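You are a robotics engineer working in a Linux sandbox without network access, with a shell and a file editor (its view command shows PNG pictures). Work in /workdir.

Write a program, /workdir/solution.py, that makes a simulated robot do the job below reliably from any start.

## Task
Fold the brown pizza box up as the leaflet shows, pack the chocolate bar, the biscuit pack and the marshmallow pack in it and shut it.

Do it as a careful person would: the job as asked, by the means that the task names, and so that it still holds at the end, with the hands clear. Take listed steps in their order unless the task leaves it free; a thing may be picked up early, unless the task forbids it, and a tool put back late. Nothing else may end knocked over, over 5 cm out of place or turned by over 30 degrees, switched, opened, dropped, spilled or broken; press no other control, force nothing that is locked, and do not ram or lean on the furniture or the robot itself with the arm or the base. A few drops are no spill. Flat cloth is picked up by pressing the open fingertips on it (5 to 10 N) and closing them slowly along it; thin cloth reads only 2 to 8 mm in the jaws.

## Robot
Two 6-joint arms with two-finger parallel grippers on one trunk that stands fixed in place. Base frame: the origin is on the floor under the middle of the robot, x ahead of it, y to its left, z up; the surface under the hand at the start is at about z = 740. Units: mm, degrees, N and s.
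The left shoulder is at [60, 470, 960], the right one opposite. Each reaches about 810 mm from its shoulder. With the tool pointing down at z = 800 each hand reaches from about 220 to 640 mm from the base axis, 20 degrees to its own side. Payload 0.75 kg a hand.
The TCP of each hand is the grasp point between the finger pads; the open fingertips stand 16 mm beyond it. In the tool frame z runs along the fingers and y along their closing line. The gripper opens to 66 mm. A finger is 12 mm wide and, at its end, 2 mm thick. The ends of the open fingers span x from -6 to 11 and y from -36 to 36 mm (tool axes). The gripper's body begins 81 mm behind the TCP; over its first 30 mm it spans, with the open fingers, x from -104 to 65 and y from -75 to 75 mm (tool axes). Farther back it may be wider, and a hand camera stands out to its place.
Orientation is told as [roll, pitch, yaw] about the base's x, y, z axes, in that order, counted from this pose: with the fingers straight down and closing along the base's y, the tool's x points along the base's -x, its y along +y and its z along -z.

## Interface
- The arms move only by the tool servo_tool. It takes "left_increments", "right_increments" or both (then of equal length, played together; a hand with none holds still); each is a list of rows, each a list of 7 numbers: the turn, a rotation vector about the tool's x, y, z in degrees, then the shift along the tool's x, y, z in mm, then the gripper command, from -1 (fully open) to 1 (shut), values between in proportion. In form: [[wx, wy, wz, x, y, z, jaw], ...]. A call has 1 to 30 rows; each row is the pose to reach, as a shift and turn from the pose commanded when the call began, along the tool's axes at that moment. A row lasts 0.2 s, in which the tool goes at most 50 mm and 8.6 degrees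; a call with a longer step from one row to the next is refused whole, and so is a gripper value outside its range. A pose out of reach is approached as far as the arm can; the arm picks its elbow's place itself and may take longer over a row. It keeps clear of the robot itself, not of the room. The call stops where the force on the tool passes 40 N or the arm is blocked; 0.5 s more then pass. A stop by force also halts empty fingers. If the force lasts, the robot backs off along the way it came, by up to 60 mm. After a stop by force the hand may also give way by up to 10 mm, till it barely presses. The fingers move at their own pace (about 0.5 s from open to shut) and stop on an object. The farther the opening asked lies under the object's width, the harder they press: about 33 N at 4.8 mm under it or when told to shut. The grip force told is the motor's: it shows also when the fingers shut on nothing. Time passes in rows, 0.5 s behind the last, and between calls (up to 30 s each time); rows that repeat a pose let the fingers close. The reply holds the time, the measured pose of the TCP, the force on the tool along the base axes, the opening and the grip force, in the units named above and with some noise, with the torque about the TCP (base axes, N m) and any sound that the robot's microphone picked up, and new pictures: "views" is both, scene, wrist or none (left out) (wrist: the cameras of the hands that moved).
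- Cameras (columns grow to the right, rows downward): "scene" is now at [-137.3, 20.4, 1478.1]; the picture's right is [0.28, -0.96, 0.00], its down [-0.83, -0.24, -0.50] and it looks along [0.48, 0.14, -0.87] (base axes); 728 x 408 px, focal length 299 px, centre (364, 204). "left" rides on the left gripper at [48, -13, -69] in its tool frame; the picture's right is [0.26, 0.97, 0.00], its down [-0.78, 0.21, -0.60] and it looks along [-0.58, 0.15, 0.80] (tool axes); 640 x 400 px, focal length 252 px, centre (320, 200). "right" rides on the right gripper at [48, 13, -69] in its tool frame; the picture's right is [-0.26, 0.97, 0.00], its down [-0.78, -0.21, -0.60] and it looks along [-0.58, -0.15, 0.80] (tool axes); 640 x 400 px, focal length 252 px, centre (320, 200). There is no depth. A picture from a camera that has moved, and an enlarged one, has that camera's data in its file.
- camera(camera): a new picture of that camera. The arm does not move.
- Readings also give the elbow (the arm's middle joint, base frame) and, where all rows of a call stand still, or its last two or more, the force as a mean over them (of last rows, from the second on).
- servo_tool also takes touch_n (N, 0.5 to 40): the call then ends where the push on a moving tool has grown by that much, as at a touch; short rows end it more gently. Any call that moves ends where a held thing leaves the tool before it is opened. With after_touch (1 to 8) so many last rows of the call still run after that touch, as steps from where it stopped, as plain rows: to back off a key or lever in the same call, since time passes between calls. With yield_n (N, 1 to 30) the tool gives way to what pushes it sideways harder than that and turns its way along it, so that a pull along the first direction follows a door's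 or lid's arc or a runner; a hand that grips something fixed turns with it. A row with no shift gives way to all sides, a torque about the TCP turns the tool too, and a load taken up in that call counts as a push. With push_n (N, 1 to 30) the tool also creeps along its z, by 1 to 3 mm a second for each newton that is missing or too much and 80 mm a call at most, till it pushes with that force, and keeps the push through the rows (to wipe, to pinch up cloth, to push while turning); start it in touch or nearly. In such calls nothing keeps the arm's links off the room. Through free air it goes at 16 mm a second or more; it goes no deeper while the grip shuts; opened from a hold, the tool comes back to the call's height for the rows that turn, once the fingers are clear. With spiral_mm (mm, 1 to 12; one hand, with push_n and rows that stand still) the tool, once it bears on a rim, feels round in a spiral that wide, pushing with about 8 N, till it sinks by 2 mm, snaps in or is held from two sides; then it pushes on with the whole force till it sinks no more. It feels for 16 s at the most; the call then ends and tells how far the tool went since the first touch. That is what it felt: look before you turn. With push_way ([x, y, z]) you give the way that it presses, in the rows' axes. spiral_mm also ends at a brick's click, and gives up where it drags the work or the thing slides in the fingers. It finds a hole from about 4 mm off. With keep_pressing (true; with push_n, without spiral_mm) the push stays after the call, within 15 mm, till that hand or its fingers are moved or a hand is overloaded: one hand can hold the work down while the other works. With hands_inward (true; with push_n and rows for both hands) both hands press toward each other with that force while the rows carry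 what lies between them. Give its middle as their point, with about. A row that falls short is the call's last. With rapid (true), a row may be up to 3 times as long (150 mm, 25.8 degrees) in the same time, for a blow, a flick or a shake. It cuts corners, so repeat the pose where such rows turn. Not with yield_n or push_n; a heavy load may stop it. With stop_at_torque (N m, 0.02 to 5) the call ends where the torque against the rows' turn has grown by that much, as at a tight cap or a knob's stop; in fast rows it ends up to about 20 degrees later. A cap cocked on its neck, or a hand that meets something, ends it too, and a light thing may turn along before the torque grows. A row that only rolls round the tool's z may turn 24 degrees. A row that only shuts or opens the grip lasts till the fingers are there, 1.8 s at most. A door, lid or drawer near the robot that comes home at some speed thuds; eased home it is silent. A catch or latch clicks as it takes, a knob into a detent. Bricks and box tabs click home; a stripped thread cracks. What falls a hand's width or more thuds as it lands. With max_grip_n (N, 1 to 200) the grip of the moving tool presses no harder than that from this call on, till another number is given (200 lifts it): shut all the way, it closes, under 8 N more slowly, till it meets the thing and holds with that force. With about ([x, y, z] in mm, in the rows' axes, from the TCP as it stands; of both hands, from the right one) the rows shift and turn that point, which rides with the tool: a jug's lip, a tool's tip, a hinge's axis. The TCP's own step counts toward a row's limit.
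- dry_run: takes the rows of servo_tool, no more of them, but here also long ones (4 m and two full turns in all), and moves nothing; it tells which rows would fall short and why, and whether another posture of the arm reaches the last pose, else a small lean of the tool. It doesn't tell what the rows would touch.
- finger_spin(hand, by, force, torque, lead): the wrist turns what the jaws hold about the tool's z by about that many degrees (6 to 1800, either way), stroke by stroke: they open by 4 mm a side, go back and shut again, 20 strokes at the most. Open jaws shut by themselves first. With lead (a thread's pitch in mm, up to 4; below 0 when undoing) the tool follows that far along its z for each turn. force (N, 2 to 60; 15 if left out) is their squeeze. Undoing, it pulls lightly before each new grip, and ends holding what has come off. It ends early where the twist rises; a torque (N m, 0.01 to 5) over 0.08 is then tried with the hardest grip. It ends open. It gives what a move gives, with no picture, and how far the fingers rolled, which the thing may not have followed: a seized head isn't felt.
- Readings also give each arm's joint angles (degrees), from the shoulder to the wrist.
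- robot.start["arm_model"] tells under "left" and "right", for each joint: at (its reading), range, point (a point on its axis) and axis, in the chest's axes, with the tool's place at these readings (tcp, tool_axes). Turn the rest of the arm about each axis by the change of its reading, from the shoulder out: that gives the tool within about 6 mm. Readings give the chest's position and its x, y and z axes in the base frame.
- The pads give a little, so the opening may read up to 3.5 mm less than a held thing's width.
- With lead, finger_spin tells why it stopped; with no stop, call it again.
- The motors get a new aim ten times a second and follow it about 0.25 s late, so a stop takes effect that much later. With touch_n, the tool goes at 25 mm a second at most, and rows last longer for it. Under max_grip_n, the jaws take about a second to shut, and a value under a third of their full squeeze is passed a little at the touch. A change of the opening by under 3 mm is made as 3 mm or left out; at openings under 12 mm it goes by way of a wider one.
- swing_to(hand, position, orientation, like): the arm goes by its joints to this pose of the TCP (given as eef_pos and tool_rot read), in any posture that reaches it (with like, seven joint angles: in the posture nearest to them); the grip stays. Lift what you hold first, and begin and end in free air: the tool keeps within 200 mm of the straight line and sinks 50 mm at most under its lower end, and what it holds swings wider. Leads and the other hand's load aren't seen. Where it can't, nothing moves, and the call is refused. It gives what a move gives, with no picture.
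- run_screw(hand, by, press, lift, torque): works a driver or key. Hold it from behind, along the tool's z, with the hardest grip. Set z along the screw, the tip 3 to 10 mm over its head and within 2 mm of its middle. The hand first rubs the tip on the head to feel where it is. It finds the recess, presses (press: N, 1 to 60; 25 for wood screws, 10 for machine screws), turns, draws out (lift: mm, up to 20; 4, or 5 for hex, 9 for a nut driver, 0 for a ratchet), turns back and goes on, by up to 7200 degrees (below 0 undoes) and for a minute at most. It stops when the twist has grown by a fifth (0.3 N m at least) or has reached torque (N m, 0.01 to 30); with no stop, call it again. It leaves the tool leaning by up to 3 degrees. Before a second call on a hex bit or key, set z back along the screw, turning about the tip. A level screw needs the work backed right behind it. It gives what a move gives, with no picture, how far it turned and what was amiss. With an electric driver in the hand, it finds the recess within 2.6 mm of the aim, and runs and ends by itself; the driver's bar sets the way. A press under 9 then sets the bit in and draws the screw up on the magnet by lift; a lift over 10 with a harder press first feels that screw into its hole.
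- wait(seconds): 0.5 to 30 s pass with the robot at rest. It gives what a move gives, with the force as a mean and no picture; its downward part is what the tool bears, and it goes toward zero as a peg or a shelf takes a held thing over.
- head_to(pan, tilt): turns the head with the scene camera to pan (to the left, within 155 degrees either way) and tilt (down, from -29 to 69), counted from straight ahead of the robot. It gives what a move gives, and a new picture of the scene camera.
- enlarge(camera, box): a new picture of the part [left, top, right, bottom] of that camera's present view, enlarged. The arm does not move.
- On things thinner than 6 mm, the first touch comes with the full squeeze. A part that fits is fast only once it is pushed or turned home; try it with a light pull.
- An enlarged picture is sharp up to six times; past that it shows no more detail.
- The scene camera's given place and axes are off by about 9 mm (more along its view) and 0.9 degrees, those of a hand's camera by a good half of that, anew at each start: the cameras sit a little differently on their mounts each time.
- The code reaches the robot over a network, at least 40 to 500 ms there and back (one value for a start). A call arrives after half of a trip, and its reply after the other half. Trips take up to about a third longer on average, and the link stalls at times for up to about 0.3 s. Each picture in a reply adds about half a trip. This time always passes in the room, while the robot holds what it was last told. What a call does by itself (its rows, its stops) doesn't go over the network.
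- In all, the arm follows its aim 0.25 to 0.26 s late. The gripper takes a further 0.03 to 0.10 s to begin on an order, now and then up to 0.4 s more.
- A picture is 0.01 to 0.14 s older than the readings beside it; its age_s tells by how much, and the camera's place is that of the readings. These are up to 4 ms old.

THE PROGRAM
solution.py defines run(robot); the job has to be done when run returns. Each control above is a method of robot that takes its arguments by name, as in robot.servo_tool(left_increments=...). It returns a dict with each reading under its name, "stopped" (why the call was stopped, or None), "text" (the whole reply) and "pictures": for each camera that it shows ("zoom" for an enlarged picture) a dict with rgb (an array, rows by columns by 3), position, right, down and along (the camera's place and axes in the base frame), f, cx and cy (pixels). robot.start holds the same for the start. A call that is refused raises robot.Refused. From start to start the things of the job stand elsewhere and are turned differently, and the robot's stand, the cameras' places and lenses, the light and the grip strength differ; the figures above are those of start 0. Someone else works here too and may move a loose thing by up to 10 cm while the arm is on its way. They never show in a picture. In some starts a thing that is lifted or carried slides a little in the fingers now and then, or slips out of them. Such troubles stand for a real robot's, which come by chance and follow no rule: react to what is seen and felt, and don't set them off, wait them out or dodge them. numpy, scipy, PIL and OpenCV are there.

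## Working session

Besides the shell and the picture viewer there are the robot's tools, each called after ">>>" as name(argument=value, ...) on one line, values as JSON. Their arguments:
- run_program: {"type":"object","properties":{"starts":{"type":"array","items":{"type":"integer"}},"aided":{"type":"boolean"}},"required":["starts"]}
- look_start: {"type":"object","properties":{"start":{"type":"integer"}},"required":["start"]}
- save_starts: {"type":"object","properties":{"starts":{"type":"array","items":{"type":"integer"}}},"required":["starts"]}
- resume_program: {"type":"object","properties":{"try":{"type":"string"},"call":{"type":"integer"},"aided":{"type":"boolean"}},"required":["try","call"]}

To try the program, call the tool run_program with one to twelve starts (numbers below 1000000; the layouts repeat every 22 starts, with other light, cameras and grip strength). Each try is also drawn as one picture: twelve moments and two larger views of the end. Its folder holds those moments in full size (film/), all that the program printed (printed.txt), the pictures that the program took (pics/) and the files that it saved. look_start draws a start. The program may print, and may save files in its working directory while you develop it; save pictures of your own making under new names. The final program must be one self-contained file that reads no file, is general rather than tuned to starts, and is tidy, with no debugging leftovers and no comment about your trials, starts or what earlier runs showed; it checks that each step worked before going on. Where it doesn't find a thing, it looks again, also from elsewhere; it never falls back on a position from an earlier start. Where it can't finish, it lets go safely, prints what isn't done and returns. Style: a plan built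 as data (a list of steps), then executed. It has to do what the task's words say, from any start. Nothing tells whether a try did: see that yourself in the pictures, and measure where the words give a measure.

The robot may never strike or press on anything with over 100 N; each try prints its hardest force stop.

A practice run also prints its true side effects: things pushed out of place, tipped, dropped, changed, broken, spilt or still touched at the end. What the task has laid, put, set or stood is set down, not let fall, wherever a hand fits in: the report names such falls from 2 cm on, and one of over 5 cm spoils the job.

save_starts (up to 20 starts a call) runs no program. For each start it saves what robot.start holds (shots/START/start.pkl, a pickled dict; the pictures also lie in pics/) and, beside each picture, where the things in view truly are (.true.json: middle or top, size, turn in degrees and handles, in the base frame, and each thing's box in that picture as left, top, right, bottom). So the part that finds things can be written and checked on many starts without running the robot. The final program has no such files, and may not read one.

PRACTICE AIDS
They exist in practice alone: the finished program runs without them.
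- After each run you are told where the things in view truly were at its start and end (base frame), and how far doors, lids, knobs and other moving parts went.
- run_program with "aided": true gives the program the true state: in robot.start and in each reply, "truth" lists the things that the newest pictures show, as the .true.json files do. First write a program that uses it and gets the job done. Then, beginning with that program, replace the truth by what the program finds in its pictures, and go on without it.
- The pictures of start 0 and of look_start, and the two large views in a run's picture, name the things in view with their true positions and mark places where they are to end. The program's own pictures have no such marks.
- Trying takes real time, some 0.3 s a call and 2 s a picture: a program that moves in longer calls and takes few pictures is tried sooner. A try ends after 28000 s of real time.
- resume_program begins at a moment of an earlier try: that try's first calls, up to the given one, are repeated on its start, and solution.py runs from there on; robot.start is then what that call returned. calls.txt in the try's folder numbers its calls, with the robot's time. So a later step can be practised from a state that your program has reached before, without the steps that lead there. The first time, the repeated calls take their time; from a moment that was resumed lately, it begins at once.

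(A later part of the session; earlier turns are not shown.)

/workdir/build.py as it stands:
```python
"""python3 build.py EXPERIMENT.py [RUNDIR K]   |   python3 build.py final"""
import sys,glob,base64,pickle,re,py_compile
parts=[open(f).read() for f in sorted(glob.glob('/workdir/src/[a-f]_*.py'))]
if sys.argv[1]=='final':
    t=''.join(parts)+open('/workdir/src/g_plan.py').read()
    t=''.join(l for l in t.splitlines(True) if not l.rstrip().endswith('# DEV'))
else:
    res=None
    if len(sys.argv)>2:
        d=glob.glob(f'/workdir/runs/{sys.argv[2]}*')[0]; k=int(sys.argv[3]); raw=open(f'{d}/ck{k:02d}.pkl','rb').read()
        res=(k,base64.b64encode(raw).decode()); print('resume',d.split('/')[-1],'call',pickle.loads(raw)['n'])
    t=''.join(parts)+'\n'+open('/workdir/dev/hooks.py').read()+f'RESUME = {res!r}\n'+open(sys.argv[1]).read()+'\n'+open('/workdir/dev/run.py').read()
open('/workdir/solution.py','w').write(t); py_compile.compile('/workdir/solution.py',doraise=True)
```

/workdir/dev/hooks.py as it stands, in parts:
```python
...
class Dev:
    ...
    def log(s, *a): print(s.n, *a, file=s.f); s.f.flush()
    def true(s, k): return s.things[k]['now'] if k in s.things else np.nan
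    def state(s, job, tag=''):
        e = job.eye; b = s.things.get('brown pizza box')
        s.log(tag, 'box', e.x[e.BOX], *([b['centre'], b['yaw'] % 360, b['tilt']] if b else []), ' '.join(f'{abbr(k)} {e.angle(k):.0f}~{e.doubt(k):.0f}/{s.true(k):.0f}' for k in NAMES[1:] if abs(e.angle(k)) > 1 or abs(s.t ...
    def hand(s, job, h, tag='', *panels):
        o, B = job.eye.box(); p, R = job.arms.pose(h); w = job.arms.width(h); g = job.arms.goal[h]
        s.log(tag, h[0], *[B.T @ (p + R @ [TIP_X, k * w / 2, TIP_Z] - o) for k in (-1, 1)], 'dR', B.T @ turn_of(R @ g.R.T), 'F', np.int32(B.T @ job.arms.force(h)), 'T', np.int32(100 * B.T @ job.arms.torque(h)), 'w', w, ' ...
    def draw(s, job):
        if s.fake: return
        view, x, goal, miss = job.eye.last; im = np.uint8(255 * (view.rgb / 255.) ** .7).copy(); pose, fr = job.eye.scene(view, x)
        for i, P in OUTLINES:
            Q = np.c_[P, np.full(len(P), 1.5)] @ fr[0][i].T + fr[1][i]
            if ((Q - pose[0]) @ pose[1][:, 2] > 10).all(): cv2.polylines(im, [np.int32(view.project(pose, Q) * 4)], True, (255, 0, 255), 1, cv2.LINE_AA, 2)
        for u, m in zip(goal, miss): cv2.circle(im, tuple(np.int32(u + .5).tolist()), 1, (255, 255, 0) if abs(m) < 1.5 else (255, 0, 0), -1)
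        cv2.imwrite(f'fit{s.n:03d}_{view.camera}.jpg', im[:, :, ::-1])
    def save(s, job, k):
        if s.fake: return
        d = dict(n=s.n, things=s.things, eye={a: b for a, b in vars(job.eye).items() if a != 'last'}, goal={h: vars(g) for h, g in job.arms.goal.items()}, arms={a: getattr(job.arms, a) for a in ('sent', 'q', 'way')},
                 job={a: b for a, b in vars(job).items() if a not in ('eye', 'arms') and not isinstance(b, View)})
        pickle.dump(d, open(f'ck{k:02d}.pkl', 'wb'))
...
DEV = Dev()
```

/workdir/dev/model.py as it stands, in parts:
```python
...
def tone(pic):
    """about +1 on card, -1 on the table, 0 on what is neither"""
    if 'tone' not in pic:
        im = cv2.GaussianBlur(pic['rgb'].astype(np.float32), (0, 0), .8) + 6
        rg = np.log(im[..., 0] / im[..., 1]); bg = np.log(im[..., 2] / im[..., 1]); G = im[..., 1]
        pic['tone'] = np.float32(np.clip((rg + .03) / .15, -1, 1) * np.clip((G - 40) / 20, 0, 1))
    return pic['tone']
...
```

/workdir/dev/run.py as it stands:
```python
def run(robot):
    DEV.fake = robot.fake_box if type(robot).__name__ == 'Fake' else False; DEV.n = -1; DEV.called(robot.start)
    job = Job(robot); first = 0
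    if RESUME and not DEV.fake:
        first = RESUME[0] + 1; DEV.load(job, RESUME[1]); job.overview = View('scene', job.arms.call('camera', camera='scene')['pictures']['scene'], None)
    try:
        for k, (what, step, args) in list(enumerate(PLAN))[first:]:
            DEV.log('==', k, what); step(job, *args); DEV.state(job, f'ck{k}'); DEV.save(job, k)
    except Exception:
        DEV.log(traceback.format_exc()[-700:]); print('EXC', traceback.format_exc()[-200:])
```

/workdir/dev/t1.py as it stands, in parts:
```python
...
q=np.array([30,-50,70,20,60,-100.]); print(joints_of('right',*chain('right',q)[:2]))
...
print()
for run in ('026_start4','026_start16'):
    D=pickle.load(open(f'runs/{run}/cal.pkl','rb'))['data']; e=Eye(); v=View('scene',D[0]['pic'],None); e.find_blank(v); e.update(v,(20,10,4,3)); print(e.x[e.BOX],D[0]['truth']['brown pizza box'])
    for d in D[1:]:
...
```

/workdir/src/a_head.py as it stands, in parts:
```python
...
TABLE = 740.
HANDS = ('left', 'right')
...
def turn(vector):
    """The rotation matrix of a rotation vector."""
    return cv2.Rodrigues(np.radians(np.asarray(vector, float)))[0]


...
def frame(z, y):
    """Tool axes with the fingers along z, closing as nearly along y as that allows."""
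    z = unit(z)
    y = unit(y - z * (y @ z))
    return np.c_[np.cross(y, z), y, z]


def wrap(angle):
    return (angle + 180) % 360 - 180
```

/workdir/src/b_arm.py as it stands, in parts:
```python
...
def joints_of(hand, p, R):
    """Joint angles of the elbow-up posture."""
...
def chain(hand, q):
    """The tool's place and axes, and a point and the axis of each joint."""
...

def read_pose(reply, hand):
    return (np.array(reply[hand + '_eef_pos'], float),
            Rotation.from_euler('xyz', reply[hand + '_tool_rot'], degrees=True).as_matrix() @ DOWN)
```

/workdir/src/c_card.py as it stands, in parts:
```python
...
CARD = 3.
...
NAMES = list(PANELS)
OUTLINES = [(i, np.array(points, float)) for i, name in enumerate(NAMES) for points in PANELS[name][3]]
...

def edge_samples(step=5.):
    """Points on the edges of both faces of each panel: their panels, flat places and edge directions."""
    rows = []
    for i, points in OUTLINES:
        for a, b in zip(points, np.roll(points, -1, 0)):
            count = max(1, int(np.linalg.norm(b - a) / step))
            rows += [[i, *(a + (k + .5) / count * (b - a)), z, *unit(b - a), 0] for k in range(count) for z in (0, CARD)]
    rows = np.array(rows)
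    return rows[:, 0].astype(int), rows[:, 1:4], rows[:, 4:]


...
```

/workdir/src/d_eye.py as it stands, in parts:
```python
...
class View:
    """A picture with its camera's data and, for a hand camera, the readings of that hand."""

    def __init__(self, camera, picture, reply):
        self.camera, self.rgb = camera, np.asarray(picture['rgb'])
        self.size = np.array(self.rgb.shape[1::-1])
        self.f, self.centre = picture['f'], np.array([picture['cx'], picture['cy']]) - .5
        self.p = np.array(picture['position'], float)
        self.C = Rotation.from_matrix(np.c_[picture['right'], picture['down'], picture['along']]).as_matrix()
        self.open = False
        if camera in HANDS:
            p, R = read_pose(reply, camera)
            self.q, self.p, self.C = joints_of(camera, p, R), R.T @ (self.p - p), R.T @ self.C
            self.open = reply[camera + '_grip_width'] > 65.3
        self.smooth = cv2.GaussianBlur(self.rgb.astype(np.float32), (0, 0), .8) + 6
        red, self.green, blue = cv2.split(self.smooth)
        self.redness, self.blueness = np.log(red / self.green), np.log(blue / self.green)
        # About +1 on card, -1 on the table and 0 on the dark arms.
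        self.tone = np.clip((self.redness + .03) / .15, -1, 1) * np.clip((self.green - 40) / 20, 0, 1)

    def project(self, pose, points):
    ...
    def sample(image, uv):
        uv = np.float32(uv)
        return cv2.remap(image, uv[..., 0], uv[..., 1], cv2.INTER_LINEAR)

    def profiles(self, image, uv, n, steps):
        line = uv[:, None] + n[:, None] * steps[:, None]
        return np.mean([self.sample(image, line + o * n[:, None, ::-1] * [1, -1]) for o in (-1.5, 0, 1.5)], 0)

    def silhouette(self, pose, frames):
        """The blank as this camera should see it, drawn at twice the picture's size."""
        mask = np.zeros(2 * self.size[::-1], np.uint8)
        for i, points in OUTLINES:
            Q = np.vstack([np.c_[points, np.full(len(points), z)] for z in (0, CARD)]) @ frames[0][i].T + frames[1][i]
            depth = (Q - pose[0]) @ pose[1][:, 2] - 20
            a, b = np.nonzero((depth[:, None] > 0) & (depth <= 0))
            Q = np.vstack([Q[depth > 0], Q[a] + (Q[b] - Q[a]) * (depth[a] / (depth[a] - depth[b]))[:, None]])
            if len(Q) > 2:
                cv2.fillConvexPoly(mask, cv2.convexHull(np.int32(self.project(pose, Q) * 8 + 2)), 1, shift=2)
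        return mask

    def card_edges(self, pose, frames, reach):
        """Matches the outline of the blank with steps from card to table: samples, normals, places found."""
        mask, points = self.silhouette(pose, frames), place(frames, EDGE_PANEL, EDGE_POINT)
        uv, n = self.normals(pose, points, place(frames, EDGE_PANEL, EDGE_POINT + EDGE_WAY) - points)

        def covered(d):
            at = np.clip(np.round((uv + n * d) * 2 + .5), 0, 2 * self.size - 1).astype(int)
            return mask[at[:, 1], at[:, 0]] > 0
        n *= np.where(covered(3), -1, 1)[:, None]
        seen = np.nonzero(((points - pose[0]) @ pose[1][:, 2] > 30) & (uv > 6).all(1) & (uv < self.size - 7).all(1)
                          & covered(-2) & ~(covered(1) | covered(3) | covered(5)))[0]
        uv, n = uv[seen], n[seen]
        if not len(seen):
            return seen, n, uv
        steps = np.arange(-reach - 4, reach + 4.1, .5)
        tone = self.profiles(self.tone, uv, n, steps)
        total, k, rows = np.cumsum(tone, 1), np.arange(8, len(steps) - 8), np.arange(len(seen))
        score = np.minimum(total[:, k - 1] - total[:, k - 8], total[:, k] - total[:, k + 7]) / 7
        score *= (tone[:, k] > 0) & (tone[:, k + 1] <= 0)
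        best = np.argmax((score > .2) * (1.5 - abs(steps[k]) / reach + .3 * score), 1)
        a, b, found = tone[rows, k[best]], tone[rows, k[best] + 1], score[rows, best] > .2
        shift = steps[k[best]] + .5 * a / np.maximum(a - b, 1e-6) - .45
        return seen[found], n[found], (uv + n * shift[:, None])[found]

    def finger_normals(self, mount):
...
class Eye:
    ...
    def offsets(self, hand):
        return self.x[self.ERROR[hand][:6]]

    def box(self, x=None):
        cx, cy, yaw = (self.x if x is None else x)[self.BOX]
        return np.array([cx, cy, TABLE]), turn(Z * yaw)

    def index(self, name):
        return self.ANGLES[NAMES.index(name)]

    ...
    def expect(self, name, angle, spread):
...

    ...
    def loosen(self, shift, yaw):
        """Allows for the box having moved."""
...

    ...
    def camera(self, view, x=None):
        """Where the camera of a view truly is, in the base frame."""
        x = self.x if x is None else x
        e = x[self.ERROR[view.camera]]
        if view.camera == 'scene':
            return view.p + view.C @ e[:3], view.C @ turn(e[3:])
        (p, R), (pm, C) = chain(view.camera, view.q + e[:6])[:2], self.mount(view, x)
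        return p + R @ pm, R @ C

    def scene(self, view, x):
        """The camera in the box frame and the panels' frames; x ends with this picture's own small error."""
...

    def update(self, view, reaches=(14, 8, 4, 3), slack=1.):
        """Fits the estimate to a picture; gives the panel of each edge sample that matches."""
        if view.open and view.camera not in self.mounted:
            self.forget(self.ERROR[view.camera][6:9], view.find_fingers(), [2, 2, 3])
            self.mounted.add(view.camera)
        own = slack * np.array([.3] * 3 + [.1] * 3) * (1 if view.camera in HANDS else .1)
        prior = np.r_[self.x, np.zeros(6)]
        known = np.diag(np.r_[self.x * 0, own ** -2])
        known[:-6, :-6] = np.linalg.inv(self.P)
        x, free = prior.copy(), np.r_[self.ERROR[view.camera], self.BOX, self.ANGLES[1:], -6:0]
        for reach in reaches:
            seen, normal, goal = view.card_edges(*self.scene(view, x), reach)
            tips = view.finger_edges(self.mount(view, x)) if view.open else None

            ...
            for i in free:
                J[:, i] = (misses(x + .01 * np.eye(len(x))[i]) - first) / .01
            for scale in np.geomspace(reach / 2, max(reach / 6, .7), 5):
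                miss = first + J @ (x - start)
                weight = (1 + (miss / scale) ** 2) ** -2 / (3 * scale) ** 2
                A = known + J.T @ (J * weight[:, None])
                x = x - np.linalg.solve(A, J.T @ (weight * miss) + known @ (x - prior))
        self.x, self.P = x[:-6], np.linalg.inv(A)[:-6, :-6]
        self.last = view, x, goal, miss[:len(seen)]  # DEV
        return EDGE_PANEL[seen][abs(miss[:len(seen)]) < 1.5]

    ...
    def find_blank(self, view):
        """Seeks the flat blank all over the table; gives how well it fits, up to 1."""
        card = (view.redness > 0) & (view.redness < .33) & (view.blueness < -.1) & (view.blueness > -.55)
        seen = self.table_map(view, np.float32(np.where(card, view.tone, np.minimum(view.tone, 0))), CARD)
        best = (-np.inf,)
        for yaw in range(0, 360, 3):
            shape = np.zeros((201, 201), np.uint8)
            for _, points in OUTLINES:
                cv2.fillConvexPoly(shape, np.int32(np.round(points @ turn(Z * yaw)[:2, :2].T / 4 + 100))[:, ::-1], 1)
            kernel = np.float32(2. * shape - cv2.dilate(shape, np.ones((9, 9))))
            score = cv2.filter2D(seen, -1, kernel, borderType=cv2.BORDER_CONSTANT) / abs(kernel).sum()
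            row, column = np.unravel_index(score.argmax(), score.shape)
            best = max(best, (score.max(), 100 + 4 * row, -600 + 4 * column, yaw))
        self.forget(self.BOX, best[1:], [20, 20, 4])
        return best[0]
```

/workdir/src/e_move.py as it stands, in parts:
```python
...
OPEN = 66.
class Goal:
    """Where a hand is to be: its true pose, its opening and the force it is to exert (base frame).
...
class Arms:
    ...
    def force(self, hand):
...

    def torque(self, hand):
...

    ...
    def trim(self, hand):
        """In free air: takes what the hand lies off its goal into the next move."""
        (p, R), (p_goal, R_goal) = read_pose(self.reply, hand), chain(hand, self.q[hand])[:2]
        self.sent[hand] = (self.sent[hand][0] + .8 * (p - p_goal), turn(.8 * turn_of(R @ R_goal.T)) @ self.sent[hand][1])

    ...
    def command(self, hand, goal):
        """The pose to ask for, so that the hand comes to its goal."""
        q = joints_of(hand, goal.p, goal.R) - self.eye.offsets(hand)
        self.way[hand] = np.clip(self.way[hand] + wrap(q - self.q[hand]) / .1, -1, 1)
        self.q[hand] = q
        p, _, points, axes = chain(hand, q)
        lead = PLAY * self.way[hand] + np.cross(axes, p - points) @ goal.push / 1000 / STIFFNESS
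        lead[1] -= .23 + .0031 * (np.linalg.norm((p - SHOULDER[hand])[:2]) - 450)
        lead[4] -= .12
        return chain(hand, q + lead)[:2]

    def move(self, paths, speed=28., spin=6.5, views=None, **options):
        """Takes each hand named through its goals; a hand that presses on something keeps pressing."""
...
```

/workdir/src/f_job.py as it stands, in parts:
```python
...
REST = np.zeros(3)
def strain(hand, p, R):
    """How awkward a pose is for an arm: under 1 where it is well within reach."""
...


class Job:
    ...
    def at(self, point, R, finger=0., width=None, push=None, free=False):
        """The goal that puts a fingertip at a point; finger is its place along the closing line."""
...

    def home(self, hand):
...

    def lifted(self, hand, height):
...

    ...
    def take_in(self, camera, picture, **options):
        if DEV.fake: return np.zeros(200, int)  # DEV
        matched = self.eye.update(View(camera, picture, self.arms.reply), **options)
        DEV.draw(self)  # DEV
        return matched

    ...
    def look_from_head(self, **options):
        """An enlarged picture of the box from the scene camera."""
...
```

```bash
cd /workdir; cut -c1-175 runs/028*/log.txt
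```

```text
0 == 0 survey
3 ck0 box [406.2 -10.  182.6] [418.0, -15.0, 741.0] 182.0 0 
3 == 1 calibrate
4 left 103 [ -1.1  -0.2  -0.1   0.9  -0.5   1.4   1.1  -1.8 -11.4   0.1  -0.    0. ]
4 right 104 [ 0.9  0.1 -0.  -0.3  0.1 -0.7 -7.5  0.7  5.1  0.  -0.  -0.1]
5 left 91 [ -1.4   0.1   0.    1.5  -1.4   0.8   0.8  -1.6 -11.6   0.1   0.2   0.1]
5 right 218 [ 0.7 -0.1 -0.2  0.3  0.7 -1.6 -7.1  0.8  5.3  0.1 -0.3 -0.1]
6 left 180 [ -1.7  -0.    0.5   2.7  -2.1   0.2   1.3  -1.4 -11.3   0.2  -0.1   0.1]
6 right 141 [ 0.2 -0.1  0.   0.6  0.5 -2.2 -6.9  0.9  5.3  0.1 -0.4 -0.1]
7 left 170 [ -1.7  -0.    0.4   2.8  -2.2   0.4   1.2  -1.3 -11.5   0.3  -0.    0.1]
7 right 90 [ 0.1 -0.1 -0.   0.6  0.5 -2.1 -7.   0.9  5.5  0.2 -0.4 -0.1]
8 left 93 [ -1.6  -0.1   0.4   2.8  -2.2   0.4   1.1  -1.  -11.5   0.3  -0.    0.2]
8 right 192 [ 0.  -0.1 -0.   0.6  0.5 -2.2 -6.9  0.8  5.4  0.1 -0.4 -0.1]
9 ck1 box [416.  -14.7 182.1] [418.0, -15.0, 741.0] 182.0 0 
9 == 2 near
11 over r [79.1 56.9 24.3] [145.   56.7  21. ] dR [-0.3  0.3 -0.1] F [0 0 1] T [ 7 -8 -3] w 65.9 g 0.2 rs 0.0
11  box [415.2 -16.7 182.3] [418.0, -15.0, 741.0] 182.0 0 
12 press r [83.4 63.4  2.1] [149.2  63.   -0.9] dR [ 0.5  0.  -0.4] F [-1 -1 19] T [17 27 -2] w 65.9 g 0.1 rs 0.0
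13 level -3.0 r [83.4 63.3  2.1] [149.3  63.   -1. ] dR [ 0.3 -0.3 -0.3] F [-2 -3 14] T [ 16 -33  -5] w 65.9 g 0.1 rs 0.0
14 level -2.7 r [83.4 63.3  2.1] [149.3  63.   -1. ] dR [ 0.3  0.  -0.3] F [ 1  3 13] T [-4  6 -1] w 65.9 g 0.0 rs 0.0
15 closed r [84.1 63.5  2.2] [142.1  63.5  -0.2] dR [ 0.6 -0.4  0. ] F [ 2  4 17] T [ 7 42 -5] w 58.0 g 9.1 rs 0.0
16 rolled r [84.4 62.9  2.6] [135.7  62.8  25.4] dR [0.7 0.4 0.1] F [ 5  7 17] T [ 4 68  2] w 56.1 g 6.2 rs 30.3
17 back r [83.5 62.7  2.4] [149.2  62.7   8.2] dR [ 0.3 -0.1  0.1] F [-4 -5  6] T [ 9 17 -2] w 65.9 g 0.1 rs 12.2
18 over r [83.7 60.4 21.4] [149.5  60.6  18.7] dR [ 0.3 -0.3  0.3] F [-3 -6 -2] T [  9 -10  -2] w 65.9 g 0.0 rs 12.2
18  box [415.1 -17.3 182.3] [418.0, -16.0, 741.0] 182.0 0 rs 2~6/12
19 press r [83.7 61.9  2.1] [149.5  61.6  -0.9] dR [ 0.4  0.  -0.2] F [ 1  1 16] T [ 4 51 -6] w 65.9 g 0.2 rs 12.2
20 level -3.3 r [83.8 61.9  2.6] [149.6  61.8  -1. ] dR [ 0.2 -0.3 -0.1] F [-2 -3 12] T [ 15 -60  -4] w 65.9 g 0.1 rs 12.2
21 level -2.7 r [84.  62.   2.2] [149.8  61.8  -0.8] dR [ 0.3 -0.2 -0.2] F [ 2  2 12] T [ 0 50 -3] w 65.9 g 0.1 rs 12.2
22 level -3.4 r [83.8 62.   2.3] [149.6  61.9  -0.9] dR [ 0.3 -0.6 -0.1] F [-1 -4 10] T [ 11 -55   0] w 65.9 g 0.1 rs 12.2
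23 closed r [89.  61.6  2.2] [145.2  62.   -0.8] dR [ 0.7 -0.4  0.4] F [ 4  4 19] T [20  0 -4] w 56.3 g 3.8 rs 12.2
24 rolled r [89.5 61.1  2.7] [136.9  60.9  23.3] dR [ 0.6 -0.   0.1] F [ 6  5 17] T [13 30 -7] w 51.7 g 0.0 rs 10.6
25 back r [85.4 60.4  2.5] [150.8  60.7   8.2] dR [ 0.3 -0.   0.3] F [-3 -4  6] T [ 6 17  0] w 65.7 g 0.0 rs 10.2
26 over r [83.4 60.6 23. ] [149.3  60.6  20.1] dR [ 0.1 -0.1  0. ] F [-3 -6 -2] T [ 10 -11   0] w 65.9 g 0.1 rs 10.2
26  box [415.6 -18.  182.3] [419.0, -16.0, 742.0] 183.0 0 rs 9~1/10
27 press r [83.3 61.9  2.4] [149.1  61.8  -0.5] dR [ 0.3 -0.  -0.2] F [ 0  0 14] T [13 36 -3] w 65.9 g 0.0 rs 10.2
28 level -3.2 r [83.4 62.   2.7] [149.2  61.8  -0.6] dR [ 0.2 -0.3 -0.2] F [-2 -4 12] T [ 19 -52   4] w 65.9 g 0.0 rs 10.2
29 level -2.7 r [83.6 62.   2.5] [149.2  61.8  -0.6] dR [ 0.2 -0.  -0.2] F [ 2  4 13] T [-1 24  0] w 65.7 g 0.1 rs 10.2
30 level -3.1 r [83.5 62.   2.5] [149.2  61.8  -0.6] dR [ 0.2 -0.3 -0.2] F [-2 -3 12] T [ 11 -52   0] w 65.7 g 0.0 rs 10.2
31 closed r [86.3 61.7  2.1] [141.9  61.9  -0.6] dR [ 0.5 -0.3  0.1] F [ 5  5 17] T [-3 46 -1] w 55.6 g 4.1 rs 10.3
32 rolled r [86.2 61.1  2.7] [136.   60.9  24.6] dR [0.7 0.1 0.1] F [ 7  7 18] T [12 59 -7] w 54.4 g 0.1 rs 38.0
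33 back r [84.  60.9  2.4] [149.6  60.9   8. ] dR [ 0.3  0.1 -0. ] F [-2 -4  5] T [ 7 13 -1] w 65.9 g 0.1 rs 16.3
34 over r [81.1 60.1 22.3] [146.9  59.7  19.3] dR [ 0.1  0.  -0.3] F [-3 -5 -3] T [ 6 -2 -2] w 65.9 g 0.1 rs 16.3
34  box [415.4 -17.9 182.4] [418.0, -16.0, 742.0] 183.0 0 rs 15~1/16
35 ck2 box [415.4 -17.9 182.4] [418.0, -16.0, 742.0] 183.0 0 rs 15~1/16
35 == 3 far
37 over r [-80.7  55.6  24.7] [-146.6   55.3   21.8] dR [-0.2  0.1  0.3] F [11  4  1] T [ 6 -5  0] w 65.9 g 0.1 ls 0.0
37  box [416.  -15.7 182.5] [418.0, -16.0, 742.0] 183.0 0 rs 14~1/16 ls -2~2/0
38 press r [-83.8  55.3   4.6] [-148.8   55.3    1.9] dR [-0.   0.2  0. ] F [ 2  2 17] T [-10  47 -17] w 65.1 g 0.1 ls 0.0
39 level -2.0 r [-82.5  55.6   4.6] [-148.2   55.8    2.2] dR [ 0.  -0.1 -0.2] F [-12  -7   8] T [ -5 -27   5] w 65.7 g 0.1 ls 0.0
40 closed r [-82.4  57.1   4.7] [-140.1   57.8    2.3] dR [ 0.3 -0.4 -0.7] F [2 1 7] T [-17  -2 -13] w 57.8 g 5.0 ls 0.1
41 rolled r [-82.5  58.5   5.2] [-131.5   59.5   23.9] dR [ 0.  -1.1 -1.2] F [-7 -4  9] T [ -7 -25  -4] w 52.5 g 0.1 ls 0.0
42 back r [-80.8  58.8   4.5] [-146.5   60.2    9.1] dR [ 0.1 -1.1 -1.3] F [ 7  6 19] T [ -1 -58   6] w 65.9 g 0.0 ls 0.0
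43 over r [-82.1  55.9  26.1] [-147.9   56.2   22.8] dR [-0.1 -0.2 -0.3] F [10  7  1] T [-1 16  0] w 65.9 g 0.0 ls 0.0
43  box [416.  -15.2 182.4] [412.0, -19.0, 742.0] 182.0 0 rs 14~1/16 ls -2~8/0
44 press r [-84.8  56.5   4.5] [-149.8   56.2    1.9] dR [-0.   0.3  0.3] F [ 3  2 18] T [-7 31 -7] w 65.1 g 0.0 ls 0.0
45 closed r [-85.1  57.4   4.7] [-140.2   57.5    2.3] dR [ 0.3  0.1 -0.1] F [0 0 9] T [-16   2  -5] w 55.2 g 2.5 ls 0.0
46 rolled r [-82.8  58.7   5.1] [-131.7   59.4   26.5] dR [-0.  -0.7 -0.8] F [-7 -4  9] T [ -2 -24 -10] w 53.3 g 0.1 ls 0.0
47 back r [-81.7  58.7   4.4] [-147.4   59.9    9.3] dR [ 0.3 -0.8 -1.1] F [ 7  5 18] T [  0 -51   8] w 65.9 g 0.0 ls 0.0
48 over r [-83.4  56.2  25.7] [-149.2   56.4   22.9] dR [ 0.1  0.2 -0.1] F [9 6 1] T [ 0 11 -3] w 65.9 g 0.0 ls 0.0
48  box [415.9 -14.9 182.5] [409.0, -20.0, 742.0] 182.0 0 rs 14~1/16 ls -3~5/0
49 press r [-84.6  55.7   5.1] [-149.6   55.2    2.3] dR [-0.1  0.1  0.4] F [11  7 19] T [-11  54 -20] w 65.1 g 0.0 ls 0.0
50 level -2.1 r [-84.3  55.7   4.6] [-149.8   56.3    2.3] dR [-0.2  0.1 -0.5] F [-11  -7   9] T [  1 -31   1] w 65.5 g 0.0 ls 0.0
51 level -2.6 r [-83.9  56.3   4.8] [-149.8   56.4    2.1] dR [-0.   0.2 -0.1] F [ 5  4 16] T [ -5  62 -13] w 65.9 g 0.1 ls 0.0
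52 level -2.0 r [-83.8  56.4   4.6] [-149.3   56.7    2.3] dR [-0.1  0.  -0.3] F [-11  -6  10] T [ -2 -35   7] w 65.5 g 0.1 ls 0.0
53 closed r [-84.6  56.6   4.5] [-139.4   57.     2.4] dR [ 0.1 -0.2 -0.4] F [-5 -3 11] T [-10 -39  -2] w 54.8 g 0.2 ls 0.0
54 rolled r [-81.3  60.3   4.4] [-130.8   60.9   26.6] dR [ 0.2 -0.9 -0.9] F [-5 -1 11] T [  4 -38   0] w 54.2 g 0.0 ls 0.0
55 back r [-80.2  54.9   4.3] [-145.5   56.1    9. ] dR [-0.2 -0.9 -1. ] F [ 5  2 18] T [ -8 -47   1] w 65.5 g 0.0 ls 0.0
56 over r [-82.6  53.7  23. ] [-148.1   53.6   20.2] dR [0.1 0.1 0.2] F [9 5 0] T [ 0 15 -1] w 65.5 g 0.0 ls 0.0
56  box [416.1 -15.7 182.6] [405.0, -22.0, 742.0] 182.0 0 rs 14~1/16 ls -3~7/0
57 press r [-83.2  55.8   4.8] [-148.3   55.2    2.1] dR [-0.1  0.1  0.5] F [ 0  0 17] T [10 36 -4] w 65.1 g 0.0 ls 0.0
58 closed r [-86.1  56.    4.7] [-140.8   56.1    2.4] dR [-0.3  0.2 -0.1] F [-9 -6 10] T [  0 -14  -1] w 54.8 g 3.0 ls -0.0
59 rolled r [-81.6  58.8   5.3] [-130.    59.9   26.3] dR [-0.1 -1.  -1.2] F [-7 -4  8] T [ -7 -17 -11] w 52.7 g 0.0 ls -0.0
60 back r [-79.6  59.    4.4] [-145.1   60.1    8.9] dR [ 0.2 -1.1 -0.9] F [ 7  4 18] T [ -4 -47   9] w 65.7 g 0.0 ls 0.0
61 ck3 box [416.1 -15.7 182.6] [401.0, -25.0, 742.0] 181.0 0 rs 14~1/16 ls -3~7/0
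```

```bash
cd /workdir; cat > dev/m.py <<'E'
"""m.py RUN COLS SCALE glob.. (globs relative to the run folder; RUN = number or number_start)"""
import sys,glob
from PIL import Image, ImageDraw
d=glob.glob(f'/workdir/runs/{sys.argv[1]}*')[0]; cols=int(sys.argv[2]); sc=float(sys.argv[3]); fs=[]
for p in sys.argv[4:]: fs+=sorted(f for f in glob.glob(f'{d}/{p}*')+glob.glob(f'{d}/*/{p}*') if f[-4:] in('.png','.jpg'))
W,H=int(640*sc),int(400*sc); im=Image.new('RGB',(W*cols,H*((len(fs)+cols-1)//cols)))
for k,f in enumerate(fs):
    i=Image.open(f).convert('RGB')
    if f.endswith('png'): i=i.point(lambda v:int(255*(v/255)**.7))
    s=min(W/i.width,H/i.height); i=i.resize((int(i.width*s),int(i.height*s)),Image.LANCZOS); ImageDraw.Draw(i).text((3,3),f.split('/')[-1][:-4],fill=(255,255,0)); im.paste(i,((k%cols)*W,(k//cols)*H))
im.save('/workdir/tmp/a.png')
E
ls runs/028*; python3 dev/m.py 028 3 .8 fit011 fit018 fit034 fit037 fit043 fit056
```

```text
calls.txt
ck00.pkl
ck01.pkl
ck02.pkl
ck03.pkl
film
film.png
fit003_scene.jpg
fit004_left.jpg
fit004_right.jpg
fit005_left.jpg
fit005_right.jpg
fit006_left.jpg
fit006_right.jpg
fit007_left.jpg
fit007_right.jpg
fit008_left.jpg
fit008_right.jpg
fit010_right.jpg
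fit011_right.jpg
fit018_right.jpg
fit026_right.jpg
fit034_right.jpg
fit036_right.jpg
fit037_right.jpg
fit043_right.jpg
fit048_right.jpg
fit056_right.jpg
log.txt
pics
printed.txt
solution.py
```

View /workdir/tmp/a.png

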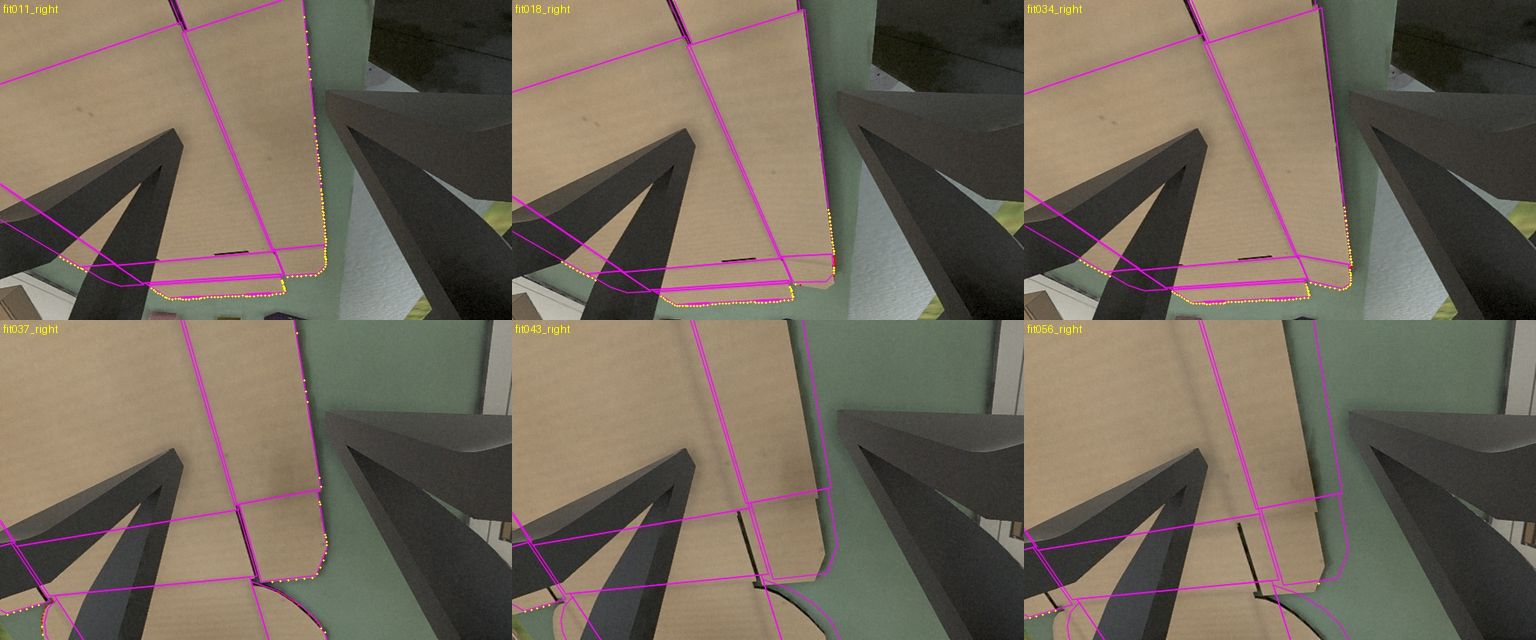

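```bash
cd /workdir; python3 - <<'E'
import re
def sub(f,a,b,n=1):
    t=open(f).read(); assert t.count(a)>=1,(f,a); open(f,'w').write(t.replace(a,b) if n==0 else t.replace(a,b,n))
sub('src/b_arm.py','def read_pose(','''def block(low, high):
    return np.array([[x, y, z] for x in (low[0], high[0]) for y in (low[1], high[1]) for z in (low[2], high[2])], float)


def arm_hulls(hand, q, width):
    """The arm as convex pieces, each given by its corners (base frame)."""
    p, R, points, _ = chain(hand, q)
    lens = 13 if hand == 'right' else -13
    parts = [np.vstack([block((-2, s * width / 2, 17), (9.5, s * (width / 2 + 1), 17)),
                        block((-26, s * width / 2, -81), (35, s * (width / 2 + 28), -45))]) for s in (-1, 1)]
    parts += [block((-32, -75, -115), (28, 75, -81)), block((-32, -30, -230), (32, 30, -115)),
              block((-108, -24, -150), (-30, 24, -98)), block((30, lens - 12, -100), (66, lens + 12, -62))]
    link = block((-38,) * 3, (38,) * 3)
    return [part @ R.T + p for part in parts] + [np.vstack([link + points[k], link + points[k + 1]]) for k in (1, 2)]


def read_pose(''')
sub('src/d_eye.py','''        self.open = False
        if camera in HANDS:
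            p, R = read_pose(reply, camera)
            self.q, self.p, self.C = joints_of(camera, p, R), R.T @ (self.p - p), R.T @ self.C
            self.open = reply[camera + '_grip_width'] > 65.3
''','''        self.q = {hand: joints_of(hand, *read_pose(reply, hand)) for hand in HANDS}
        self.widths = {hand: reply[hand + '_grip_width'] for hand in HANDS}
        self.open = camera in HANDS and self.widths[camera] > 65.3
        if camera in HANDS:
            p, R = read_pose(reply, camera)
            self.p, self.C = R.T @ (self.p - p), R.T @ self.C
''')
sub('src/d_eye.py','''"""A picture with its camera's data and, for a hand camera, the readings of that hand."""''','''"""A picture with its camera's data (a hand camera's in the tool frame) and the readings of the arms."""''')
sub('src/d_eye.py','''        # About +1 on card, -1 on the table and 0 on the dark arms.
        self.tone = np.clip((self.redness + .03) / .15, -1, 1) * np.clip((self.green - 40) / 20, 0, 1)
''','''        self.brown = 2 * red - self.green - blue
        self.tone = np.clip(np.minimum(self.redness, -.04 - self.blueness) / .08, -1, 1)    # 1 on card, -1 off it
        self.hidden = np.zeros(2 * self.size[::-1], np.uint8)
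''')
sub('src/d_eye.py','''    def silhouette(self, pose, frames):
        """The blank as this camera should see it, drawn at twice the picture's size."""
        mask = np.zeros(2 * self.size[::-1], np.uint8)
        for i, points in OUTLINES:
            Q = np.vstack([np.c_[points, np.full(len(points), z)] for z in (0, CARD)]) @ frames[0][i].T + frames[1][i]
''','''    def silhouette(self, pose, hulls):
        """Convex pieces as this camera should see them, drawn at twice the picture's size."""
        mask = np.zeros(2 * self.size[::-1], np.uint8)
        for Q in hulls:
''')
sub('src/d_eye.py','mask, points = self.silhouette(pose, frames), place','mask, points = self.silhouette(pose, card_hulls(frames)), place')
sub('src/d_eye.py','''        def covered(d):
''','''        def covered(d, mask=mask):
''')
sub('src/d_eye.py','''& covered(-2) & ~(covered(1) | covered(3) | covered(5)))[0]''','''& covered(-2) & ~(covered(1) | covered(3) | covered(5) | covered(0, self.hidden)))[0]''')
sub('src/d_eye.py','''        a, b, found = tone[rows, k[best]], tone[rows, k[best] + 1], score[rows, best] > .2
        shift = steps[k[best]] + .5 * a / np.maximum(a - b, 1e-6) - .45
        return seen[found], n[found], (uv + n * shift[:, None])[found]
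''','''        uv = uv + n * steps[k[best], None]
        fall = -np.diff(self.profiles(self.brown, uv, n, np.arange(-4, 3.1, .5)))
        fall = np.maximum(fall - .4 * fall.max(1)[:, None], 0) + 1e-6
        uv += n * (fall @ np.arange(-3.75, 3, .5) / fall.sum(1))[:, None]
        found = (score[rows, best] > .2) & (self.sample(self.hidden, 2 * uv[None])[0] == 0)
        return seen[found], n[found], uv[found]
''')
sub('src/d_eye.py',"chain(view.camera, view.q + e[:6])[:2]","chain(view.camera, view.q[view.camera] + e[:6])[:2]")
sub('src/d_eye.py','''        own = slack''','''        self.hide_arms(view)
        own = slack''')
sub('src/d_eye.py','''    def update(self''','''    def hide_arms(self, view):
        hulls = [hull for hand in HANDS for k, hull in enumerate(arm_hulls(hand, view.q[hand] + self.offsets(hand), view.widths[hand]))
                 if hand != view.camera or k < 2]
        view.hidden = cv2.dilate(view.silhouette(self.camera(view), hulls), np.ones((17, 17)))

    def update(self''')
sub('src/d_eye.py',"        self.last = view,","        self.share = (abs(miss[:len(seen)]) < 1.5).sum() / max(1, view.expected)\n        self.last = view,")
sub('src/d_eye.py',"        uv, n = uv[seen], n[seen]\n","        uv, n, self.expected = uv[seen], n[seen], len(seen)\n")
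sub('src/d_eye.py',"np.where(card, view.tone, np.minimum(view.tone, 0))","card * 1. - (view.redness < -.1)")
sub('src/c_card.py','def edge_samples','''def card_hulls(frames):
    return [np.vstack([np.c_[points, np.full(len(points), z)] for z in (0, CARD)]) @ frames[0][i].T + frames[1][i]
            for i, points in OUTLINES]


def edge_samples''')
sub('src/e_move.py','''        self.way[hand] = np.clip(self.way[hand] + wrap(q - self.q[hand]) / .1, -1, 1)
''','''        self.way[hand] = np.clip(self.way[hand] * (not goal.push.any()) + wrap(q - self.q[hand]) / .1, -1, 1)
''')
sub('dev/hooks.py',"pose, fr = job.eye.scene(view, x)","pose, fr = job.eye.scene(view, x); im[view.hidden[::2, ::2] > 0, 2] |= 64")
sub('dev/hooks.py',"s.log(tag, 'box', e.x[e.BOX],","s.log(tag, 'box', e.x[e.BOX], round(getattr(e, 'share', 0), 2),")
sub('dev/run.py',"['pictures']['scene'], None)","['pictures']['scene'], job.arms.reply)")
sub('src/f_job.py',"        matched = self.eye.update(","        if AID: [self.eye.expect(k, DEV.true(k), .3) for k in NAMES[1:] if k in DEV.things]  # DEV\n        matched = self.eye.update(")
t=open('dev/t1.py').read().replace("View('scene',D[0]['pic'],None)","View('scene',D[0]['pic'],S0)").replace("r={h+","r={**S0,h+").replace("v.q+","v.q[h]+").replace("for run in","S0={**s,'left_eef_pos':[330,400,1000],'right_eef_pos':[330,-400,1000]}\nfor run in")
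open('dev/t1.py','w').write(t)
E
echo "AID = True" >> dev/hooks.py
cat >> src/f_job.py <<'E'
    # ----- holding and pinching

    def tool(self, lean, toward, closing):
        """Tool axes (box frame): fingers leaning from straight down toward a level direction."""
        return frame(turn(np.cross(toward, Z) * lean) @ -Z, closing)

    def cost(self, hand, goals):
        return max(strain(hand, goal.p, goal.R) for goal in goals)

    def go_over(self, hand, goal, height=150, **options):
        """Brings a hand through free air to a goal, and trims it there."""
        above = Goal(goal.p + Z * max(0, TABLE + height - goal.p[2]), goal.R, goal.width, REST, free=True)
        self.arms.move({hand: [self.lifted(hand, height), above, goal, Goal()]}, **options)
        self.arms.trim(hand)

    def bear_down(self, hand, goal, force):
        """Sets a hand down and makes it press with that force."""
        near = Goal(goal.p + 2 * Z, goal.R, goal.width, REST)
        self.arms.move({hand: [near, Goal(goal.p, push=-.8 * force * Z), Goal(), Goal()]}, speed=6)
        for _ in range(2):
            lack = force - self.arms.force(hand)[2]
            if abs(lack) < 2.5:
                break
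            self.arms.move({hand: [Goal(push=self.arms.goal[hand].push - np.clip(lack, -8, 8) * Z), Goal(), Goal()]})

    def hold(self, hand, point, toward, force=18.):
        """Presses the box on the table with both open fingertips."""
        tools = [self.tool(lean, toward, s * np.cross(Z, toward)) for lean in (30, 38, 45) for s in (1, -1)]
        R = min(tools, key=lambda R: self.cost(hand, [self.at(point, R)]))
        self.go_over(hand, self.at(point + 15 * Z, R, width=OPEN))
        self.bear_down(hand, self.at(point, R), force)
        DEV.hand(self, hand, 'hold')  # DEV

    def clear(self, *hands, height=170):
        self.arms.move({hand: [Goal(push=REST), self.lifted(hand, height), self.home(hand)] for hand in hands})

    def recheck(self):
        self.eye.loosen(8, 2)
        self.look_from_head(reaches=(40, 24, 14, 8, 4, 3))

    def pry(self, hand, name, crease, out, length, base, inset, until):
        """Bends a flat panel up with one hand: one fingertip pins the card, the other lifts the panel's edge.

        The crease passes through a point and the panel reaches that length out from it; base holds the
        tool's axes with both tips level. Strokes follow one another till the panel has been at that angle.
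        """
        arms, axis, finger = self.arms, np.cross(out, Z), -np.sign(base[:, 1] @ out)
        pin, angles = crease - inset * out + CARD * Z, np.arange(0., 120)
        edge = (length - 1.5j) * np.exp(1j * np.radians(angles)) + inset - 1.5j

        def seen_by_jaws(roll):
            """For each angle of the panel: the opening at its edge, and how far up the finger that lies."""
            local = edge * np.exp(-1j * np.radians(roll))
            return local.real, local.imag

        def goal(roll, width, command=None, lift=0.):
            return self.at(pin + lift * Z, turn(axis * roll) @ base, finger * width / 2, command)

        level, rest = -2.4, self.eye.angle(name)
        self.go_over(hand, goal(level, OPEN, OPEN, 20 + length * np.sin(np.radians(rest))), views='wrist')
        self.take_in(hand, arms.reply['pictures'][hand])
        idle = arms.torque(hand)
        self.bear_down(hand, goal(level, OPEN), 22)
        for stroke in range(6):
            roll = level if rest < 6 else 0.
            DEV.hand(self, hand, 'seat', name)  # DEV
            for _ in range(4 * (rest < 6)):
                share = (arms.torque(hand) - idle) @ self.eye.box()[1] @ axis
                if -.5 < share < -.1:
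                    break
                level = roll = roll + np.clip(.7 * (share + .3), -.4, .5)
                arms.move({hand: [goal(roll, OPEN), Goal(), Goal()]})
                DEV.hand(self, hand, f'level {roll:.1f}', name)  # DEV
            width, height = [np.interp(rest, angles, v) for v in seen_by_jaws(roll)]
            arms.move({hand: [goal(roll, width - 2, width - 8), Goal(), Goal(), Goal()]}, max_grip_n=10)
            DEV.hand(self, hand, f'closed {width:.1f}', name)  # DEV
            path = []
            for roll in np.arange(roll + 3, 29, 3):
                widths, heights = seen_by_jaws(roll)
                angle = angles[abs(heights - height)[:100].argmin()]
                width = np.interp(angle, angles, widths)
                path.append(goal(roll, width - 2, width - 8))
                if angle >= until:
                    break
            arms.move({hand: path + [Goal()]}, views='wrist')
            gripped = arms.reply[hand + '_grasp_force'] > 2
            DEV.hand(self, hand, f'rolled {width:.1f} {angle}', name)  # DEV
            rest = max(rest, angle - 17.5) if gripped else rest
            back = level if rest < 6 else 0.
            arms.move({hand: [goal((roll + back) / 2, OPEN, OPEN), goal(back, OPEN), Goal(), Goal()]}, spin=4, views='wrist')
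            if gripped and angle >= until:
                break
        self.eye.expect(name, rest, 5)

    def stand_side(self, name, sign, hand):
        arms, out = self.arms, sign * X
        crease = np.array([91.5 * sign, 45 if hand == 'right' else -45, 0])
        axis = np.cross(out, Z)
        tools = [self.tool(lean, -Y if hand == 'right' else Y, s * X) for lean in (0, 10, 20, 30, 40) for s in (1, -1)]
        base = min(tools, key=lambda R: .3 * (1 + R[2, 2]) + max(.5, self.cost(hand, [self.at(crease + 25 * out, turn(axis * t) @ R) for t in (0, 28)])))
        DEV.log('base', base[:, 2], base[:, 1])  # DEV
        self.pry(hand, name, crease, out, 51.5, base, 9.5, 72)
        finger = -np.sign(base[:, 1] @ out)
        pin = crease - 9.5 * out + CARD * Z
        arms.move({hand: [self.at(pin, base, finger * w / 2, w - 3) for w in (56, 46, 40, 34, 28, 22, 16)] + [Goal()]}, max_grip_n=14, views='wrist')
        DEV.hand(self, hand, 'squeezed', name)  # DEV
        foot = crease + CARD * Z
        arms.move({hand: [Goal(push=REST), self.at(foot + 3 * Z, base, width=0), Goal(), Goal()]}, max_grip_n=200, views='wrist')
        DEV.hand(self, hand, 'pinched', name)  # DEV
        arms.move({hand: [self.at(foot, base, push=-14 * Z), self.at(foot + .5 * Z, turn(axis * 18) @ base), Goal()]}, spin=3, views='wrist')
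        DEV.hand(self, hand, 'bent', name)  # DEV
        arms.move({hand: [self.at(foot, turn(axis * 2) @ base), self.at(foot + 4 * Z, base, push=REST), Goal(width=40), Goal(), self.lifted(hand, 100)]}, spin=4, views='wrist')
        DEV.hand(self, hand, 'left', name)  # DEV
        self.eye.expect(name, 90, 5)
        self.clear(hand)
        self.recheck()

E
cat > dev/x2.py <<'E'
PLAN = [('survey', Job.survey, ()), ('calibrate', Job.calibrate, ()),
        ('near', Job.stand_side, ('right side', 1, 'right')), ('far', Job.stand_side, ('left side', -1, 'right'))]
E
python3 dev/t1.py | cut -c1-330; python3 build.py dev/x2.py && python3 dev/fake2.py 4 14; tail -3 tmp/log.txt
```

```text
[  30.  -50.   70.   20.   60. -100.]
0 0.83 [4.9 9.7 0.5] 404 0.4 | 1 0.87 [ 4.9 14.9  0.4] 531 0.5 | 2 0.8 [20.1 18.7  0.8] 355 0.4
3 0.9 [-8.2 -6.   0.1] 521 0.4 | 4 0.86 [-15.5  -1.    0.6] 359 0.4 | 5 0.82 [  7.8 -18.7   0.4] 398 0.4
6 0.89 [-4.7 -3.6  0.2] 452 0.4 | 7 0.93 [-2.6 -6.9 -0.2] 400 0.5 | 8 0.77 [-1.8 13.3  0.5] 431 0.4
9 0.91 [-1.4  8.7  0.6] 564 0.4 | 10 0.92 [-1.4  5.5 -0.2] 417 0.5 | 11 0.93 [ 14.4 -10.5  -0.9] 479 0.4
12 0.9 [ 6.3 16.6  1.6] 473 0.5 | 13 0.81 [-3.4 -1.2 -0.4] 343 0.5 | 14 0.86 [ 7.4 -3.7 -0.1] 411 0.5
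15 0.73 [4.1 7.8 0.2] 365 0.5 | 16 0.92 [-4.8  0.7 -0.5] 488 0.5 | 17 0.92 [-14.2  -1.7  -1. ] 589 0.5
18 0.93 [ 0.3 -7.8 -0.5] 484 0.4 | 19 0.81 [-11.4   0.6   0.7] 421 0.4 | 20 0.91 [1.5 6.4 0.1] 514 0.5
21 0.9 [-8.5  0.8 -0.2] 435 0.4 | 
[423.4  -7.3 182.5] {'name': 'brown pizza box', 'centre': [418.0, -15.0, 741.0], 'size': [183.0, 193.0, 3.0], 'yaw': -178.0, 'tilt': 0, 'foot_top_z': [740.0, 743.0]}
33 [5 1 2] 37 [4 1 0] 57 [0 0 0] 0 [0 0 0] 44 [-1  0  1] 54 [0 0 0] 21 [0 0 0] 37 [0 2 1] 78 [0 0 0] 95 [0 1 0] 31 [0 0 0] 20 [0 1 0] 93 [0 0 0] 79 [0 0 0] 16 [0 0 0] 38 [0 0 0] 136 [ -5 -11   5] 114 [ 1  2 -1] 34 [0 0 0] 74 [ 0  0 -1] 97 [0 0 0] 140 [0 0 0] 125 [0 0 0] 34 [0 0 0] 109 [ 0  0 -1] 38 [0 0 0] 42 [0 0 0] 58 [0 0 0] 
 [  4.4   7.4  17.4   1.3   0.    0.7  -1.4  -0.2   0.3   2.9  -2.3   0.7   0.4  -0.2 -11.6   0.4   0.2   0.1  -0.7  -0.1  -0.1   0.6   0.5  -2.6  -7.    0.7   5.6   0.1  -0.5  -0.2 420.6 -17.  182. ]
[395.6 -24.1 185.4] {'name': 'brown pizza box', 'centre': [392.0, -30.0, 741.0], 'size': [183.0, 193.0, 3.0], 'yaw': -174.0, 'tilt': 0, 'foot_top_z': [740.0, 743.0]}
87 [  5 -10   2] 36 [0 0 0] 26 [0 1 0] 2 [0 0 0] 121 [ 0  1 -1] 72 [0 2 0] 27 [0 0 0] 12 [0 0 0] 91 [0 1 0] 56 [0 0 0] 70 [0 0 0] 19 [0 0 0] 61 [0 0 0] 66 [0 0 0] 92 [0 1 0] 35 [0 0 0] 132 [-5 -7  1] 138 [-1 -1  1] 32 [0 0 0] 72 [0 0 0] 99 [0 0 0] 135 [0 0 0] 15 [0 0 0] 23 [0 0 0] 102 [ 0  0 -1] 38 [0 0 0] 42 [0 0 0] 42 [0 0 0] 
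 [  5.7   7.2   0.1   0.4  -0.2   0.6  -1.5   0.1  -0.3   2.4  -0.2   0.9  -3.4   1.5  -7.5   0.1   0.6   0.2  -0.6  -0.3   0.4  -0.8   2.6  -1.3   0.6  -7.3  -6.9  -0.4  -0.3  -0.3 387.9 -32.8 185.1]
start 4 calls 112 pics 42 s 149 62r:table741 63r:table737 64r:table728 65r:table728 66r:table729 67r:table729 68r:table729 69r:table730 70r:table739 71r:table729 72r:table729 73r:table730 74r:table730 75r:table730 48
start 14 calls 112 pics 42 s 147  
109 bent r [-85.5  46.4  -3.7] [-85.5  46.4  -3.7] dR [ 1.1 -1.3 -0.3] F [0 0 0] T [ 0  4 -1] w 0.0 g 0.1 ls nan
110 left r [-110.9   37.   101.3] [-70.9  36.9 100.2] dR [-0.9  1.5 -0.1] F [0 0 0] T [ 0  4 -1] w 40.0 g 0.1 ls nan
112 ck3 box [388. -53. 184.] 0 rs 90~5/nan ls 90~5/nan
```

```bash
cd /workdir; cat > dev/sub.py <<'E'
def sub(f,a,b,n=1):
    f=f if '/' in f else __import__('glob').glob(f'/workdir/src/{f}_*.py')[0]
    t=open(f).read(); assert t.count(a)>=1,(f,a); open(f,'w').write(t.replace(a,b) if n==0 else t.replace(a,b,n))
def cut(f,a,b,new):
    """replace from the start of a up to (not including) b"""
    f=f if '/' in f else __import__('glob').glob(f'/workdir/src/{f}_*.py')[0]
    t=open(f).read(); i=t.index(a); j=t.index(b,i+1) if b else len(t); open(f,'w').write(t[:i]+new+t[j:])
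E
python3 - <<'E'
import sys; sys.path.insert(0,'dev'); from sub import *
sub('e',"        p, _, points, axes = chain(hand, q)\n","        if DEV.fake: return goal.p, goal.R  # DEV\n        p, _, points, axes = chain(hand, q)\n")
sub('e',"        (p, R), (p_goal, R_goal) =","        if DEV.fake: return  # DEV\n        (p, R), (p_goal, R_goal) =")
E
python3 build.py dev/x2.py && python3 dev/fake2.py 4 14; grep base tmp/log.txt
```

```text
start 4 calls 112 pics 42 s 149  
start 14 calls 112 pics 42 s 147  
8 base [ 0.  0. -1.] [1. 0. 0.]
60 base [ 0.  -0.2 -1. ] [1. 0. 0.]
```

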